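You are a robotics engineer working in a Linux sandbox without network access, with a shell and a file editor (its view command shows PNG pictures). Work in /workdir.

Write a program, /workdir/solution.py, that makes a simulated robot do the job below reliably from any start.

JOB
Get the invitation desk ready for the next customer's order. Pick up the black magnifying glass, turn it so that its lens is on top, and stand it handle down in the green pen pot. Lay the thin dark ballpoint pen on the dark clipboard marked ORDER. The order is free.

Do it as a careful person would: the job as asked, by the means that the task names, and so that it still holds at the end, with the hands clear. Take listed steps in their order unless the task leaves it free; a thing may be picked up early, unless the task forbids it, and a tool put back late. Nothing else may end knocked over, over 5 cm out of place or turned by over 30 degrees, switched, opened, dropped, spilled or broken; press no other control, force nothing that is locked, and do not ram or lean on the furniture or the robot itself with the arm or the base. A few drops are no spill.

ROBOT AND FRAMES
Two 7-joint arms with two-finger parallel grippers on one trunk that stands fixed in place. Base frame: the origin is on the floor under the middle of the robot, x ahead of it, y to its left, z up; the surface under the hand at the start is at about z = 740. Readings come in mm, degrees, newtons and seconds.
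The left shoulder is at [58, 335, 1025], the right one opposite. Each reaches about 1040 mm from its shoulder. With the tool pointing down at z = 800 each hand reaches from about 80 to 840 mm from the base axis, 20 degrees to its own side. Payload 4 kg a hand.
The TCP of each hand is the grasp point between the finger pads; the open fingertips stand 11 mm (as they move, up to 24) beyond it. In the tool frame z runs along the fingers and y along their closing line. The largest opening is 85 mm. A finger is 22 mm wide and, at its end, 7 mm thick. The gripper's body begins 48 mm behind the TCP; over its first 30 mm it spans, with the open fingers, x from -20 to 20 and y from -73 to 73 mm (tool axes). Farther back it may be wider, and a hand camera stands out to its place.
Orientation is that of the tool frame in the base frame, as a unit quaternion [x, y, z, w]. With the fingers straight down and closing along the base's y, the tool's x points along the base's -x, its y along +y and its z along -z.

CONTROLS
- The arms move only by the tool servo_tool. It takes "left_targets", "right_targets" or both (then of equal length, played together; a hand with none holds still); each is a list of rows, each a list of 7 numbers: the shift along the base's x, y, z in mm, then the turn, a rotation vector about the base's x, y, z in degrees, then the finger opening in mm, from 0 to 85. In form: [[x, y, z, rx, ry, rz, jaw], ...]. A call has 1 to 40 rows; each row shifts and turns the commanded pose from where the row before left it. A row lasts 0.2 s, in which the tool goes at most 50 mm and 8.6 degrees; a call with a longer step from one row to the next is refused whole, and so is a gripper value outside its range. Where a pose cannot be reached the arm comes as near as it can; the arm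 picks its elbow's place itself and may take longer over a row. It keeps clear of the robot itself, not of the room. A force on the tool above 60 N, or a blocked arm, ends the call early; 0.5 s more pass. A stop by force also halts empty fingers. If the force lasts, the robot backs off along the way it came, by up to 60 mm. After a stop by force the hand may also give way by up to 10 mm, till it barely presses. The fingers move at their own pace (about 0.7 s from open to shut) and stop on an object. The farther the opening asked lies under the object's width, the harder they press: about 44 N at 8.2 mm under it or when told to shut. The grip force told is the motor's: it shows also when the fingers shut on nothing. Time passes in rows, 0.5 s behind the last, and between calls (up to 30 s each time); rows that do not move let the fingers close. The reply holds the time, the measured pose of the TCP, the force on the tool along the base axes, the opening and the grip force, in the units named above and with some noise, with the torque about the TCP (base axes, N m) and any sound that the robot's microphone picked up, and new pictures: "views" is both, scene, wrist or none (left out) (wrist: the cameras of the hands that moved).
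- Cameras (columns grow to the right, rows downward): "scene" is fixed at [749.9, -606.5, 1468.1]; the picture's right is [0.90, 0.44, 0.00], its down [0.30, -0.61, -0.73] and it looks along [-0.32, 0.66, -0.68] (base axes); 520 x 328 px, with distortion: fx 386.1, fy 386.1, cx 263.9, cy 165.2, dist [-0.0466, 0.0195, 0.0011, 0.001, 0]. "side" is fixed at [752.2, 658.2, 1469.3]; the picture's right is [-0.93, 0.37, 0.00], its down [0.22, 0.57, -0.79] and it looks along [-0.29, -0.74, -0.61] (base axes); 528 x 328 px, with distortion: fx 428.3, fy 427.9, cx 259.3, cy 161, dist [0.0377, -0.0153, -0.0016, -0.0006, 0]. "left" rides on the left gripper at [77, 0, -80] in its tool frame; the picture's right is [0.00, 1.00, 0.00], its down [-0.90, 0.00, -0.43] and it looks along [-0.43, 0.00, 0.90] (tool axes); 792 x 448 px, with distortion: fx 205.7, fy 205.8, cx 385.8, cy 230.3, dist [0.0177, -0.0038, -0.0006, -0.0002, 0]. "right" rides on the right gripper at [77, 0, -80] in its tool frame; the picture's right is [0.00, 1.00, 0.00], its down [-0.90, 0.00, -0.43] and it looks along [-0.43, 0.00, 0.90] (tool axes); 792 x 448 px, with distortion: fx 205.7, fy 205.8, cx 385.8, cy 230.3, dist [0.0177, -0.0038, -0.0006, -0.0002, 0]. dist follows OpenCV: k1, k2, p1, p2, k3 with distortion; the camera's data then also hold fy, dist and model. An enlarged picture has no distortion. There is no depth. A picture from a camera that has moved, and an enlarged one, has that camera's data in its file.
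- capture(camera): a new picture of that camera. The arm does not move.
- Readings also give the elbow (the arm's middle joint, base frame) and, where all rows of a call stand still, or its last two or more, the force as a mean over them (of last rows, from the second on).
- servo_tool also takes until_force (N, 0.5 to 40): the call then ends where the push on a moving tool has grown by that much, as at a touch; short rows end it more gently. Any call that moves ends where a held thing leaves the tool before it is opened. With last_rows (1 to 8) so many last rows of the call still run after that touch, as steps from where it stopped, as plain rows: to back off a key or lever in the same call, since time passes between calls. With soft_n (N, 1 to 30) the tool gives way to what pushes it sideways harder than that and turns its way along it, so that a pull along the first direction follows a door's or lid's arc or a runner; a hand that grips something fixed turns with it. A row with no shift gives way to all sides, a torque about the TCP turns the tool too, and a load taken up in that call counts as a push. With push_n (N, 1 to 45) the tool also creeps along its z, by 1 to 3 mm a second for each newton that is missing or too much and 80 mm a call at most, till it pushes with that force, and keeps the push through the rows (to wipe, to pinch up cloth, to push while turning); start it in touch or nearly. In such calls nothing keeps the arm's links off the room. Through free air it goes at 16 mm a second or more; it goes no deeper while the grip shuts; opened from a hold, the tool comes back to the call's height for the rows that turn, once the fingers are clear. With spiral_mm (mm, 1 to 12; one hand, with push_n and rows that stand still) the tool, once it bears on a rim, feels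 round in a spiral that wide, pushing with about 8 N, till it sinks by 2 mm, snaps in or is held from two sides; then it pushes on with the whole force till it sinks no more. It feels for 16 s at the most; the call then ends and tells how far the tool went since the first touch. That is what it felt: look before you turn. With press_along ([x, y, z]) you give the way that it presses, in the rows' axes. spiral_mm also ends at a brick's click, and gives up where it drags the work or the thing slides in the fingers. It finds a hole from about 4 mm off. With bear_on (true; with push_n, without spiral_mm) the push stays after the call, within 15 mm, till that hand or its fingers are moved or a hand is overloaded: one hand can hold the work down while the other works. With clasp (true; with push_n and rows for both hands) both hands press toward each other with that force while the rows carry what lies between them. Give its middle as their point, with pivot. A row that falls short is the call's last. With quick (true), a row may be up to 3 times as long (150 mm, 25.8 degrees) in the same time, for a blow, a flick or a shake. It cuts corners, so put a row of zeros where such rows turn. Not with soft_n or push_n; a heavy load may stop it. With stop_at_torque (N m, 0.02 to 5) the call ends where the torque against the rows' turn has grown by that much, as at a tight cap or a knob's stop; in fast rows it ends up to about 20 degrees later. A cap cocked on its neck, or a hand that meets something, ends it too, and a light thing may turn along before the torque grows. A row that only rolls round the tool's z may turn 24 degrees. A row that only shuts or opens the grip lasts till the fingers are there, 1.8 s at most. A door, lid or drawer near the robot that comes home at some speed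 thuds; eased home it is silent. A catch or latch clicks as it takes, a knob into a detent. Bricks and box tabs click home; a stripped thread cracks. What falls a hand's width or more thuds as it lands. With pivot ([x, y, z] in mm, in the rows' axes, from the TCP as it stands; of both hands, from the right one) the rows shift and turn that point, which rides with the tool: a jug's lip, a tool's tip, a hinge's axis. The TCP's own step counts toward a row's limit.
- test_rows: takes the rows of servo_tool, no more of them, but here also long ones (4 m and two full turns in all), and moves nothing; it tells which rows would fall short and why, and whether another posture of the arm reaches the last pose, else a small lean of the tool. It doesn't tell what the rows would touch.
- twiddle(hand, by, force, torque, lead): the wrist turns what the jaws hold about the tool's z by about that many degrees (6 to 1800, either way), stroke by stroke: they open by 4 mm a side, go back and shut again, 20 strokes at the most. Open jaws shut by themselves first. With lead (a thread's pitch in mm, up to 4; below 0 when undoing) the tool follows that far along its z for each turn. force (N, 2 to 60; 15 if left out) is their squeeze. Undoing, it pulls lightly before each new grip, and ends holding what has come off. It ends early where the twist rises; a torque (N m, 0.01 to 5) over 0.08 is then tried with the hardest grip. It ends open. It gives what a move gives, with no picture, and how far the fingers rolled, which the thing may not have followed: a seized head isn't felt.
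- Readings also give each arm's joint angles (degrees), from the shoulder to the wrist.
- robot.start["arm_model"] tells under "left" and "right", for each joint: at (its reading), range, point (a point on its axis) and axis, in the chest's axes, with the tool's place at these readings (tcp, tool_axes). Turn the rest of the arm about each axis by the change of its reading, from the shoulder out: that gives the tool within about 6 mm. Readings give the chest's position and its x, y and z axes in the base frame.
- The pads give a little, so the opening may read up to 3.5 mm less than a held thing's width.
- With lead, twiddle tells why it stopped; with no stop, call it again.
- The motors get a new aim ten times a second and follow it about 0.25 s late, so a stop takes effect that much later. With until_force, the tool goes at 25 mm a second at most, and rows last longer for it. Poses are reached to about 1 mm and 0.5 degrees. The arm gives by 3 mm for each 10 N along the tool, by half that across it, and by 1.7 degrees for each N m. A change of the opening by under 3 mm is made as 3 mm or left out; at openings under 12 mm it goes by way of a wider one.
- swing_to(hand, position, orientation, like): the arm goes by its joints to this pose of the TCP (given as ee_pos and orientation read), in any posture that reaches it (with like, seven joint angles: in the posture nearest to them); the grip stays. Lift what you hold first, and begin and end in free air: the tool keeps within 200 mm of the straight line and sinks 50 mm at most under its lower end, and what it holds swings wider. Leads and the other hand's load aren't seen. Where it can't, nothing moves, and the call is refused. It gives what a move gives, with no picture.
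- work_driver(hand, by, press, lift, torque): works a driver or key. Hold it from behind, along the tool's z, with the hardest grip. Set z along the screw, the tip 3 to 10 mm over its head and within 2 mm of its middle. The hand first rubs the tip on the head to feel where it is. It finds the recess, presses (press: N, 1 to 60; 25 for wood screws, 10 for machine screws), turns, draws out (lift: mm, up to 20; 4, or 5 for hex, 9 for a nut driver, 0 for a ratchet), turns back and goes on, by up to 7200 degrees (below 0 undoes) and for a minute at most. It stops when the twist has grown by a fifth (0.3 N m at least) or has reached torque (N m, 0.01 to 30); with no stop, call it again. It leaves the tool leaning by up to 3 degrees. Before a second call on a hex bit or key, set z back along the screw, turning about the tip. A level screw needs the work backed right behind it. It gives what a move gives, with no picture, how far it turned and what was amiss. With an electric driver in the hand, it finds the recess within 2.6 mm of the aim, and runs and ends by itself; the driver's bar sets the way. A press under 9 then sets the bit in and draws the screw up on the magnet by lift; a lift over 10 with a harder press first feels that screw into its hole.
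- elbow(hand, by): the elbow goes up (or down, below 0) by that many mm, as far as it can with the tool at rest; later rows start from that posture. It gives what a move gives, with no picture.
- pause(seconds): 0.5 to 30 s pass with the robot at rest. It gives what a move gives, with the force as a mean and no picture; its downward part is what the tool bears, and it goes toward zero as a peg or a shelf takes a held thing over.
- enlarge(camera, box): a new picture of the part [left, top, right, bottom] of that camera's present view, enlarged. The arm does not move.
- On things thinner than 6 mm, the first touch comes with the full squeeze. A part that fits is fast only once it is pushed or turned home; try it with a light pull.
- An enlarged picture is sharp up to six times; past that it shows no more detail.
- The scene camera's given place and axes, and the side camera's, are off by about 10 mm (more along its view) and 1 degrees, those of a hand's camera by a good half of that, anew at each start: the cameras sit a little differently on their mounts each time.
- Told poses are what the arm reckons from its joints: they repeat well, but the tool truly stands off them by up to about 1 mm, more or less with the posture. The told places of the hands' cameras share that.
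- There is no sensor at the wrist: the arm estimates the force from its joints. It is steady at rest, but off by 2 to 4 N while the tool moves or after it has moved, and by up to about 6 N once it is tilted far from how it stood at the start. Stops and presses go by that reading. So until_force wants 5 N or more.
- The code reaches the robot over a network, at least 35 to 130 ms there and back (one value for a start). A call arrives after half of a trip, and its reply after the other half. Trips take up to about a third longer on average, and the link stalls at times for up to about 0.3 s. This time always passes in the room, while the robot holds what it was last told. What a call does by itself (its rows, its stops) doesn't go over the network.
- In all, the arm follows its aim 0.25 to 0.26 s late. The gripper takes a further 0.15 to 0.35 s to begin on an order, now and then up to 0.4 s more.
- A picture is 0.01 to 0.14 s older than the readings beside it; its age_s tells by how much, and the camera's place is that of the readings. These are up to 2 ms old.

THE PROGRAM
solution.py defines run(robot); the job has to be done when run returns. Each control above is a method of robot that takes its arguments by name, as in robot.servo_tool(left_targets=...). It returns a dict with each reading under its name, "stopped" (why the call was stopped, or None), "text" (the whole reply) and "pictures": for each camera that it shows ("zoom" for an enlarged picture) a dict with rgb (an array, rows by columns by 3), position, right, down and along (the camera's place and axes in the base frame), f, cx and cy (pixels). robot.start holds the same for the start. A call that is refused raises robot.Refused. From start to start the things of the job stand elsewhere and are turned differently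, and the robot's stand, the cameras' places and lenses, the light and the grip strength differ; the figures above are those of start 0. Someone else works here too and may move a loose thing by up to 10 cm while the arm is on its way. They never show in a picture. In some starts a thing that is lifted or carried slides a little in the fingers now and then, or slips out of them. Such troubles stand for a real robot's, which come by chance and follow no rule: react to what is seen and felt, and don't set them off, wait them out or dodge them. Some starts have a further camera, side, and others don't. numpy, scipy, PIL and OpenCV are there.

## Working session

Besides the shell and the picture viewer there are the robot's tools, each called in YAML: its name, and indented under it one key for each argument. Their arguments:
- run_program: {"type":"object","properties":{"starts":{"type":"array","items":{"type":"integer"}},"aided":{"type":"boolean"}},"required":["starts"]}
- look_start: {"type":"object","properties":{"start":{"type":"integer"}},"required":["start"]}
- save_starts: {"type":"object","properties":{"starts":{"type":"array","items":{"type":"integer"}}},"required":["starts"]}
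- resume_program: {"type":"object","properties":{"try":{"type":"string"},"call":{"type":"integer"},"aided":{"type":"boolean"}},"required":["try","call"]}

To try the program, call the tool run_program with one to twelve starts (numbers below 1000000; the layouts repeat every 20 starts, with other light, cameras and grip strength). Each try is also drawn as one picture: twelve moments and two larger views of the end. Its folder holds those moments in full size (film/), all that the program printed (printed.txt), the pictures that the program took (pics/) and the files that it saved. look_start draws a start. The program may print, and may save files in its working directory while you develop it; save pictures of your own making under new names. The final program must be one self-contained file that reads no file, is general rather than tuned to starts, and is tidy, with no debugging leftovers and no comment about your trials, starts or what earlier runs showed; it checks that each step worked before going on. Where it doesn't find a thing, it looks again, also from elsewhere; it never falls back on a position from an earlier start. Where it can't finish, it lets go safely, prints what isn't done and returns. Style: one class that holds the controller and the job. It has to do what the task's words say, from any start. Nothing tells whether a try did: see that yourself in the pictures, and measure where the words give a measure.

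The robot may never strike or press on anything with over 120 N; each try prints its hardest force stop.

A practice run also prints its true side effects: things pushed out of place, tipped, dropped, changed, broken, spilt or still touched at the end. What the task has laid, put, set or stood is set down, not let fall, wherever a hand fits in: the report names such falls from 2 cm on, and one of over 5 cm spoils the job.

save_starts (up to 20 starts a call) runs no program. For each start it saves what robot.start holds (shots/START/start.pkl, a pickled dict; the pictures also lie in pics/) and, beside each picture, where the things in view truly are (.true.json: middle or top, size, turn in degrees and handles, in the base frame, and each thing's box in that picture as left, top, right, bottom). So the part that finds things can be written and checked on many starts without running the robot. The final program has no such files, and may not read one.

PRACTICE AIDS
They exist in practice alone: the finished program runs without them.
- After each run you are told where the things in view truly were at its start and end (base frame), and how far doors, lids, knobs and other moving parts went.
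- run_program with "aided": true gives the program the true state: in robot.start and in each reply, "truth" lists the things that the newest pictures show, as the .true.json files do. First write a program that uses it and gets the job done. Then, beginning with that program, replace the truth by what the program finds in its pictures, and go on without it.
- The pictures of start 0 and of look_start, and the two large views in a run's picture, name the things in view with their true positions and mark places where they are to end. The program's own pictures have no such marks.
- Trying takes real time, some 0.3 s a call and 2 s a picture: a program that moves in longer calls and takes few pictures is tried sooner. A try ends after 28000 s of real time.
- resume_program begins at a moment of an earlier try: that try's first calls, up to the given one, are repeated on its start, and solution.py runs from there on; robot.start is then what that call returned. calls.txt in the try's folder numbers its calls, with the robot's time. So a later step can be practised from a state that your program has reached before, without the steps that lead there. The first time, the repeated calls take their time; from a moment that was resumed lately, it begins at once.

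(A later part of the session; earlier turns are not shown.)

View /workdir/dev/t.jpg

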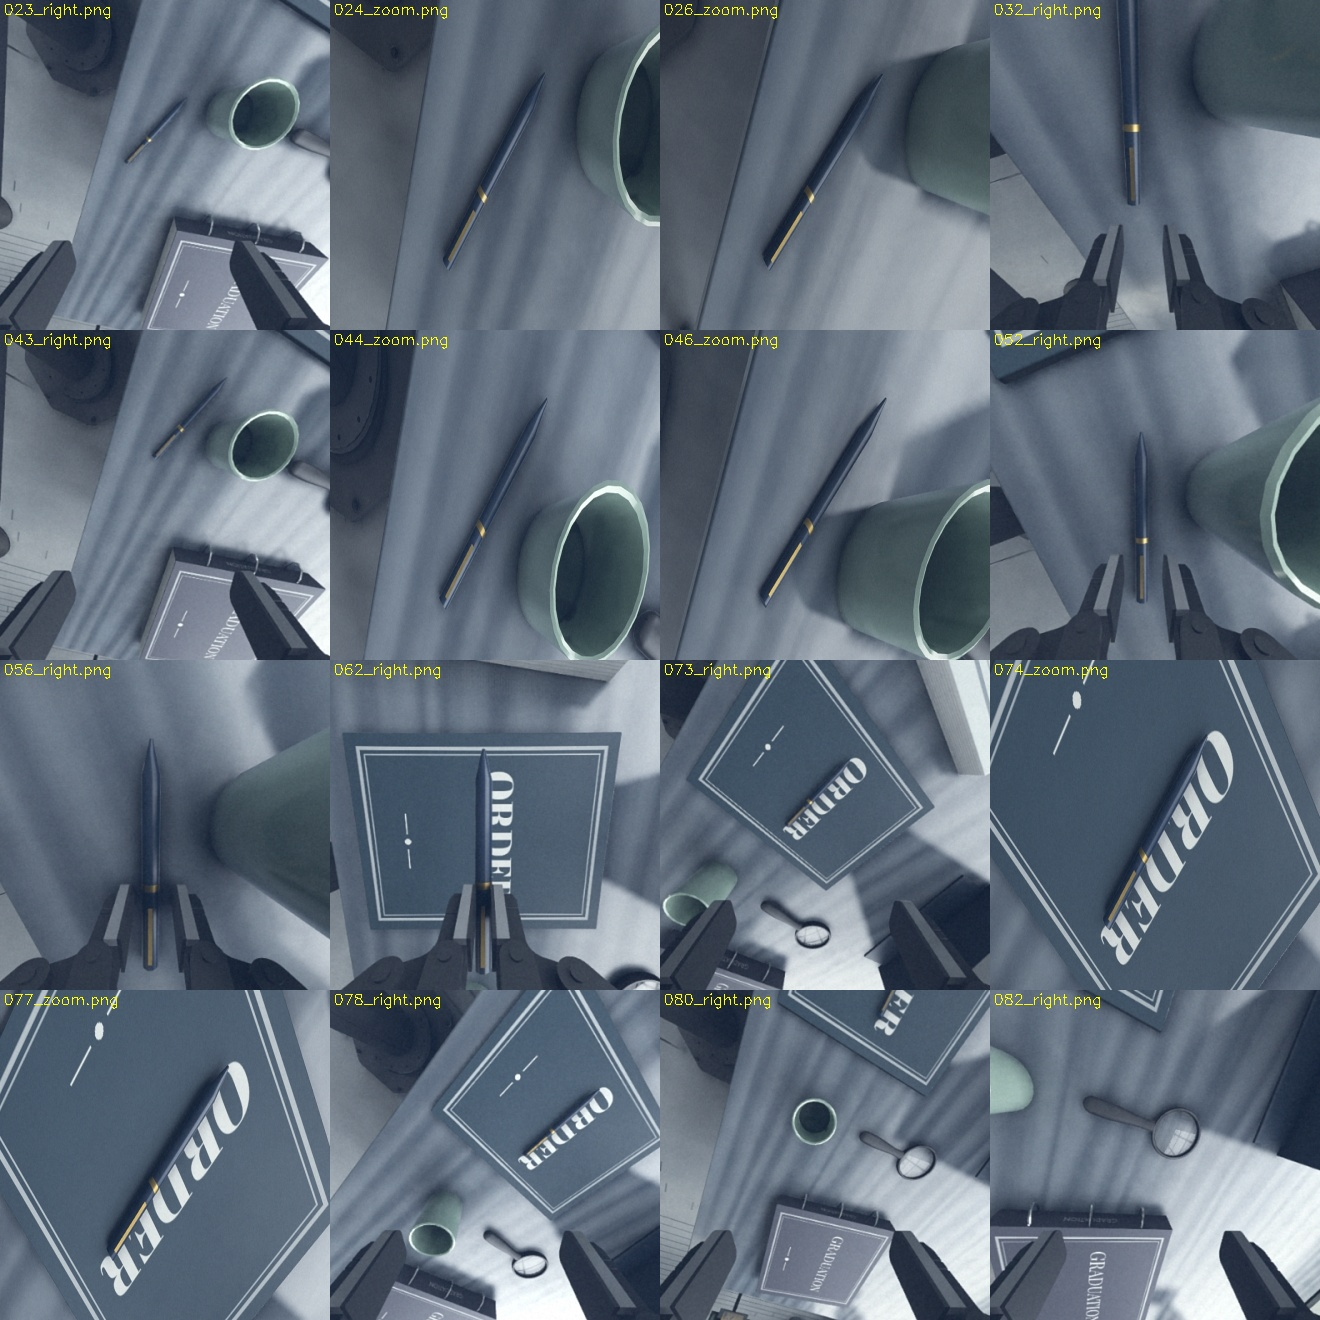

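run_program:
  starts: [310001,310024,310048,310070,310092,310113,310135,310157,310167,310185,310203,310239]

```text
start 310001: the program ran to its end; ended at 197 s after 101 calls; force stops 0; side effects: none; picture: runs/022_start310001/film.png
truly, at the start (base frame, mm): magnifying glass middle [723.0, -143.0, 749.0], turned 168.0 degrees; pen pot middle [515.0, -49.0, 785.0], turned 99.0 degrees; ballpoint pen middle [447.0, -227.0, 745.0], turned -85.0 degrees; order clipboard middle [492.0, 164.0, 744.0], turned -84.0 degrees
truly, at the end (base frame, mm): magnifying glass middle [537.0, -54.0, 832.0], turned -13.0 degrees; pen pot middle [515.0, -49.0, 785.0], turned 99.0 degrees; ballpoint pen middle [492.0, 165.0, 753.0], turned -90.0 degrees; order clipboard middle [492.0, 164.0, 744.0], turned -84.0 degrees; invitation sample album middle [552.0, 515.0, 762.0], turned -98.0 degrees
Trouble: the pen is no longer under the hand.
The desk is ready.

start 310024: the program ran to its end; ended at 189 s after 90 calls; force stops 0; side effects: none; picture: runs/022_start310024/film.png
truly, at the start (base frame, mm): magnifying glass middle [700.0, -120.0, 749.0], turned -90.0 degrees; pen pot middle [560.0, -84.0, 785.0], turned 152.0 degrees; ballpoint pen middle [408.0, -321.0, 745.0], turned -146.0 degrees; order clipboard middle [590.0, 140.0, 744.0], turned -99.0 degrees; invitation sample album middle [697.0, -435.0, 762.0], turned -80.0 degrees
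truly, at the end (base frame, mm): magnifying glass middle [555.0, -62.0, 832.0], turned 101.0 degrees; pen pot middle [560.0, -84.0, 785.0], turned 152.0 degrees; ballpoint pen middle [590.0, 140.0, 753.0], turned -120.0 degrees; order clipboard middle [590.0, 140.0, 744.0], turned -99.0 degrees; invitation sample album middle [697.0, -435.0, 762.0], turned -80.0 degrees; invitation sample album middle [552.0, 515.0, 762.0], turned -98.0 degrees
The desk is ready.

start 310048: the program ran to its end; ended at 462 s after 221 calls; force stops 0; side effects: none; picture: runs/022_start310048/film.png
truly, at the start (base frame, mm): magnifying glass middle [714.0, -77.0, 749.0], turned 2.0 degrees; pen pot middle [453.0, -329.0, 785.0], turned 48.0 degrees; ballpoint pen middle [411.0, -155.0, 745.0], turned -132.0 degrees; order clipboard middle [540.0, 140.0, 744.0], turned -90.0 degrees; stamp offer sign middle [960.0, 102.0, 1050.0], turned -78.0 degrees
truly, at the end (base frame, mm): magnifying glass middle [454.0, -351.0, 832.0], turned -83.0 degrees; pen pot middle [453.0, -329.0, 785.0], turned 48.0 degrees; ballpoint pen middle [539.0, 141.0, 753.0], turned -120.0 degrees; order clipboard middle [540.0, 140.0, 744.0], turned -90.0 degrees; invitation sample album middle [552.0, 515.0, 762.0], turned -98.0 degrees; invitation sample album middle [697.0, -435.0, 762.0], turned -80.0 degrees
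Trouble: the glass slipped out of the fingers.
Trouble: the glass slipped out of the fingers.
Trouble: the glass slipped out of the fingers.
Trouble: the glass slipped out of the fingers.
Trouble: the glass slipped out of the fingers.
The desk is ready.

start 310070: the program ran to its end; ended at 181 s after 90 calls; force stops 0; side effects: none; picture: runs/022_start310070/film.png
truly, at the start (base frame, mm): magnifying glass middle [670.0, -185.0, 749.0], turned -21.0 degrees; pen pot middle [510.0, -320.0, 785.0], turned 93.0 degrees; ballpoint pen middle [476.0, -227.0, 745.0], turned 157.0 degrees; order clipboard middle [537.0, 69.0, 744.0], turned -4.0 degrees
truly, at the end (base frame, mm): magnifying glass middle [505.0, -342.0, 832.0], turned -100.0 degrees; pen pot middle [510.0, -320.0, 785.0], turned 93.0 degrees; ballpoint pen middle [538.0, 68.0, 753.0], turned 180.0 degrees; order clipboard middle [537.0, 69.0, 744.0], turned -4.0 degrees; invitation sample album middle [602.0, 465.0, 762.0], turned -98.0 degrees; invitation sample album middle [747.0, -485.0, 762.0], turned -80.0 degrees
The desk is ready.

start 310092: the program ran to its end; ended at 186 s after 97 calls; force stops 0; side effects: none; picture: runs/022_start310092/film.png
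truly, at the start (base frame, mm): magnifying glass middle [703.0, -156.0, 749.0], turned 174.0 degrees; pen pot middle [415.0, -197.0, 785.0], turned 104.0 degrees; ballpoint pen middle [399.0, -28.0, 745.0], turned 154.0 degrees; order clipboard middle [540.0, 140.0, 744.0], turned -90.0 degrees; invitation sample album middle [552.0, 515.0, 762.0], turned -98.0 degrees
truly, at the end (base frame, mm): magnifying glass middle [426.0, -216.0, 832.0], turned -61.0 degrees; pen pot middle [415.0, -197.0, 785.0], turned 104.0 degrees; ballpoint pen middle [540.0, 141.0, 753.0], turned 120.0 degrees; order clipboard middle [540.0, 140.0, 744.0], turned -90.0 degrees; invitation sample album middle [552.0, 515.0, 762.0], turned -98.0 degrees
The desk is ready.

start 310113: the program ran to its end; ended at 194 s after 101 calls; force stops 0; side effects: none; picture: runs/022_start310113/film.png
truly, at the start (base frame, mm): magnifying glass middle [717.0, -140.0, 749.0], turned 173.0 degrees; pen pot middle [496.0, -104.0, 785.0], turned -174.0 degrees; ballpoint pen middle [375.0, -256.0, 745.0], turned -64.0 degrees; order clipboard middle [540.0, 140.0, 744.0], turned -90.0 degrees; invitation sample album middle [697.0, -435.0, 762.0], turned -80.0 degrees
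truly, at the end (base frame, mm): magnifying glass middle [515.0, -116.0, 832.0], turned -39.0 degrees; pen pot middle [496.0, -104.0, 785.0], turned -174.0 degrees; ballpoint pen middle [539.0, 140.0, 753.0], turned -60.0 degrees; order clipboard middle [540.0, 140.0, 744.0], turned -90.0 degrees; invitation sample album middle [552.0, 515.0, 762.0], turned -98.0 degrees
Trouble: the pen is no longer under the hand.
The desk is ready.

start 310135: the program ran to its end; ended at 199 s after 101 calls; force stops 0; side effects: none; picture: runs/022_start310135/film.png
truly, at the start (base frame, mm): magnifying glass middle [554.0, -176.0, 749.0], turned -4.0 degrees; pen pot middle [463.0, -406.0, 785.0], turned -8.0 degrees; ballpoint pen middle [384.0, -210.0, 745.0], turned 126.0 degrees; order clipboard middle [583.0, 85.0, 744.0], turned 88.0 degrees; invitation sample album middle [697.0, -485.0, 762.0], turned -80.0 degrees
truly, at the end (base frame, mm): magnifying glass middle [460.0, -428.0, 832.0], turned -99.0 degrees; pen pot middle [463.0, -406.0, 785.0], turned -8.0 degrees; ballpoint pen middle [584.0, 85.0, 753.0], turned 120.0 degrees; order clipboard middle [583.0, 85.0, 744.0], turned 88.0 degrees; invitation sample album middle [697.0, -485.0, 762.0], turned -80.0 degrees; invitation sample album middle [552.0, 465.0, 762.0], turned -98.0 degrees
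Trouble: the pen is no longer under the hand.
The desk is ready.

start 310157: the program ran to its end; ended at 220 s after 101 calls; force stops 0; side effects: none; picture: runs/022_start310157/film.png
truly, at the start (base frame, mm): magnifying glass middle [644.0, -109.0, 749.0], turned -66.0 degrees; pen pot middle [423.0, -292.0, 785.0], turned 127.0 degrees; ballpoint pen middle [473.0, -127.0, 745.0], turned 26.0 degrees; order clipboard middle [502.0, 132.0, 744.0], turned 90.0 degrees
truly, at the end (base frame, mm): magnifying glass middle [422.0, -269.0, 832.0], turned 93.0 degrees; pen pot middle [423.0, -292.0, 785.0], turned 126.0 degrees; ballpoint pen middle [502.0, 132.0, 753.0], turned 30.0 degrees; order clipboard middle [502.0, 132.0, 744.0], turned 90.0 degrees; invitation sample album middle [697.0, -435.0, 762.0], turned -80.0 degrees; invitation sample album middle [552.0, 515.0, 762.0], turned -98.0 degrees
Trouble: the pen is no longer under the hand.
The desk is ready.

start 310167: the program ran to its end; ended at 235 s after 110 calls; force stops 0; side effects: none; picture: runs/022_start310167/film.png
truly, at the start (base frame, mm): magnifying glass middle [773.0, -23.0, 749.0], turned 92.0 degrees; pen pot middle [389.0, -130.0, 785.0], turned 89.0 degrees; ballpoint pen middle [567.0, -21.0, 745.0], turned -159.0 degrees; order clipboard middle [540.0, 140.0, 744.0], turned -90.0 degrees; invitation sample album middle [552.0, 515.0, 762.0], turned -98.0 degrees; invitation sample album middle [697.0, -435.0, 762.0], turned -80.0 degrees
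truly, at the end (base frame, mm): magnifying glass middle [401.0, -149.0, 832.0], turned -62.0 degrees; pen pot middle [389.0, -130.0, 785.0], turned 89.0 degrees; ballpoint pen middle [540.0, 140.0, 753.0], turned -150.0 degrees; order clipboard middle [540.0, 140.0, 744.0], turned -90.0 degrees; invitation sample album middle [552.0, 515.0, 762.0], turned -98.0 degrees
The desk is ready.

start 310185: the program ran to its end; ended at 241 s after 121 calls; force stops 0; side effects: none; picture: runs/022_start310185/film.png
truly, at the start (base frame, mm): magnifying glass middle [761.0, -29.0, 749.0], turned 86.0 degrees; pen pot middle [497.0, -66.0, 785.0], turned 58.0 degrees; ballpoint pen middle [458.0, -208.0, 745.0], turned -63.0 degrees; order clipboard middle [540.0, 140.0, 744.0], turned -90.0 degrees
truly, at the end (base frame, mm): magnifying glass middle [519.0, -73.0, 832.0], turned -17.0 degrees; pen pot middle [497.0, -66.0, 785.0], turned 58.0 degrees; ballpoint pen middle [540.0, 140.0, 753.0], turned -60.0 degrees; order clipboard middle [540.0, 140.0, 744.0], turned -90.0 degrees; invitation sample album middle [552.0, 515.0, 762.0], turned -98.0 degrees
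Trouble: the pen is no longer under the hand.
The desk is ready.

start 310203: the program ran to its end; ended at 223 s after 112 calls; force stops 0; side effects: none; picture: runs/022_start310203/film.png
truly, at the start (base frame, mm): magnifying glass middle [770.0, -107.0, 749.0], turned 4.0 degrees; pen pot middle [562.0, -171.0, 785.0], turned -121.0 degrees; ballpoint pen middle [457.0, -226.0, 745.0], turned -108.0 degrees; order clipboard middle [550.0, 106.0, 744.0], turned 90.0 degrees
truly, at the end (base frame, mm): magnifying glass middle [560.0, -149.0, 832.0], turned 95.0 degrees; pen pot middle [562.0, -171.0, 785.0], turned -121.0 degrees; ballpoint pen middle [551.0, 107.0, 753.0], turned -90.0 degrees; order clipboard middle [550.0, 106.0, 744.0], turned 90.0 degrees; invitation sample album middle [747.0, -485.0, 762.0], turned -80.0 degrees; invitation sample album middle [602.0, 465.0, 762.0], turned -98.0 degrees
The desk is ready.

start 310239: the program ran to its end; ended at 190 s after 90 calls; force stops 0; side effects: none; picture: runs/022_start310239/film.png
truly, at the start (base frame, mm): magnifying glass middle [834.0, -152.0, 749.0], turned -95.0 degrees; pen pot middle [499.0, -362.0, 785.0], turned -153.0 degrees; ballpoint pen middle [670.0, -115.0, 745.0], turned -55.0 degrees; order clipboard middle [590.0, 90.0, 744.0], turned -90.0 degrees
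truly, at the end (base frame, mm): magnifying glass middle [503.0, -340.0, 832.0], turned 76.0 degrees; pen pot middle [499.0, -362.0, 785.0], turned -153.0 degrees; ballpoint pen middle [589.0, 90.0, 753.0], turned -30.0 degrees; order clipboard middle [590.0, 90.0, 744.0], turned -90.0 degrees; invitation sample album middle [747.0, -485.0, 762.0], turned -80.0 degrees; invitation sample album middle [602.0, 465.0, 762.0], turned -98.0 degrees
The desk is ready.
```

```bash
cd /workdir && sed -n '48,200p' runs/022_start310048/calls.txt | awk '{printf "%s %s %s;",$1,$2,substr($4,1,3)}'; python - <<'E'
import cv2,glob,numpy as np
P=sorted(glob.glob('runs/022_start310048/pics/*_right.png'))[13:]; ims=[]
for p in P:
    im=cv2.imread(p); h,w=im.shape[:2]
    im=im[:int(h*.95),int(w*.25):int(w*.75)]
    im=cv2.resize(im,(200,215),interpolation=cv2.INTER_AREA); cv2.putText(im,p.split('/')[-1][:3],(3,14),0,.5,(0,255,255)); ims.append(im)
ims+=[ims[0]*0]*(-len(ims)%8)
cv2.imwrite('dev/t.jpg',np.vstack([np.hstack(ims[i:i+8]) for i in range(0,len(ims),8)]))
E
```

```text
48 120.2 swi;49 120.4 cap;50 123.9 swi;51 124.0 cap;52 124.6 enl;53 126.8 ser;54 126.9 enl;55 133.6 swi;56 135.4 ser;57 141.1 ser;58 141.2 cap;59 142.6 ser;60 145.5 ser;61 146.3 ser;62 146.5 cap;63 147.9 ser;64 154.2 ser;65 156.4 ser;66 158.2 ser;67 159.8 ser;68 161.7 ser;69 162.5 ser;70 163.8 ser;71 164.6 ser;72 166.2 ser;73 168.7 swi;74 170.3 ser;75 170.4 cap;76 171.0 enl;77 172.6 ser;78 172.7 enl;79 182.1 swi;80 183.7 ser;81 189.0 ser;82 189.1 cap;83 190.3 ser;84 193.3 ser;85 194.1 ser;86 194.2 cap;87 195.5 ser;88 196.8 ser;89 197.7 ser;90 198.5 ser;91 199.7 ser;92 200.9 ser;93 210.3 swi;94 212.0 ser;95 212.1 cap;96 214.9 swi;97 215.0 cap;98 215.5 enl;99 217.7 ser;100 217.8 enl;101 227.8 swi;102 229.6 ser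;103 235.0 ser;104 235.1 cap;105 236.3 ser;106 238.9 ser;107 239.0 cap;108 240.7 ser;109 242.2 ser;110 243.0 ser;111 243.8 ser;112 245.1 ser;113 246.3 ser;114 255.7 swi;115 257.7 ser;116 257.8 cap;117 260.7 swi;118 260.8 cap;119 261.4 enl;120 262.8 ser;121 262.9 enl;122 272.2 swi;123 273.6 ser;124 279.0 ser;125 279.1 cap;126 280.3 ser;127 282.9 ser;128 283.0 cap;129 285.1 ser;130 286.7 ser;131 287.6 ser;132 288.4 ser;133 289.6 ser;134 290.6 ser;135 300.0 swi;136 301.8 ser;137 301.9 cap;138 304.8 swi;139 304.9 cap;140 305.4 enl;141 306.9 ser;142 307.1 enl;143 316.3 swi;144 317.9 ser;145 323.3 ser;146 323.4 cap;147 324.6 ser;148 327.2 ser;149 327.3 cap;150 329.6 ser;151 331.1 ser;152 332.0 ser;153 332.8 ser;154 334.0 ser;155 335.2 ser;156 344.5 swi;157 346.3 ser;158 346.4 cap;159 349.5 swi;160 349.6 cap;161 350.1 enl;162 352.3 ser;163 352.4 enl;164 362.5 swi;165 364.4 ser;166 369.7 ser;167 369.8 cap;168 371.0 ser;169 374.0 ser;170 374.8 ser;171 374.9 cap;172 376.6 ser;173 377.9 ser;174 378.7 ser;175 379.5 ser;176 380.7 ser;177 382.7 ser;178 392.7 swi;179 394.5 ser;180 394.6 cap;181 397.7 swi;182 397.9 cap;183 398.4 enl;184 399.9 ser;185 400.0 enl;186 409.5 swi;187 411.3 ser;188 416.7 ser;189 416.8 cap;190 418.0 ser;191 420.6 ser;192 420.8 cap;193 422.6 ser;194 424.2 ser;195 424.4 cap;196 425.3 ser;197 425.8 tes;198 431.8 ser;199 432.6 ser;200 432.7 cap;
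```

View /workdir/dev/t.jpg

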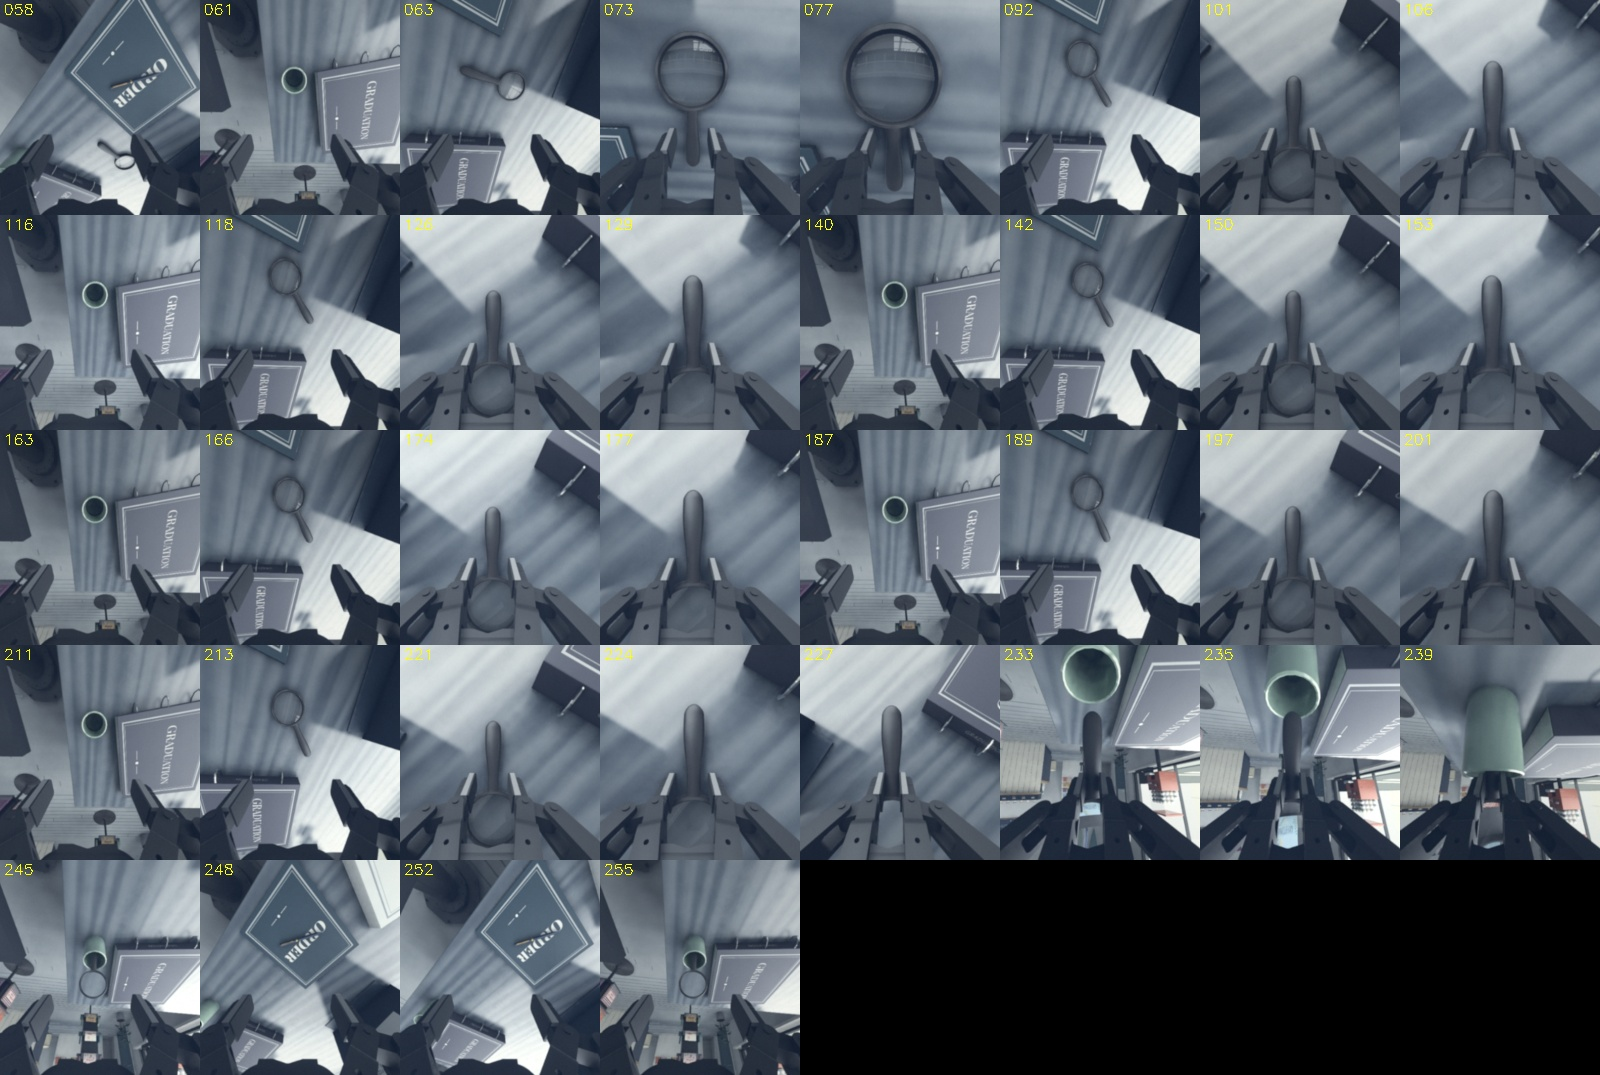

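```bash
cd /workdir && cmp dev/final.py solution.py && echo same && python3 -m py_compile solution.py && echo compiles && wc -l solution.py && grep -nE "open\(|pickle|truth|imwrite|np\.save|np\.load|^class |^def |^import |^from |print\(" solution.py
```

```text
same
compiles
1098 solution.py
7:import itertools
8:from collections import Counter
9:from operator import attrgetter
10:from types import SimpleNamespace
12:import cv2
13:import numpy as np
14:from scipy.ndimage import gaussian_filter1d
15:from scipy.spatial.transform import Rotation
21:def merit(found):
26:def turn(axis, degrees):
31:def rotvec(matrix):
35:def heading(degrees):
40:def bearing(vector):
44:def carried(pose, points):
49:def chained(outer, inner):
54:def inverted(pose):
58:def relative(origin, pose):
63:def pose_of(state):
67:def block(xs, ys, zs, step=9.0):
73:def level_grid(area, height, step):
78:def settle(misfit, values, scales):
91:def circle(centre, radius, count):
96:def flanks(stations, half_widths, step):
104:def rectangle(half_x, half_y, step):
109:def bright(edges):
147:class InvitationDesk:
1062:                print(f'Trouble: {trouble}.')
1074:                print(f'Trouble while letting go: {trouble}.')
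1094:        print('Not done: ' + '; '.join(open_chores) + '.' if open_chores else 'The desk is ready.')
1097:def run(robot):
```

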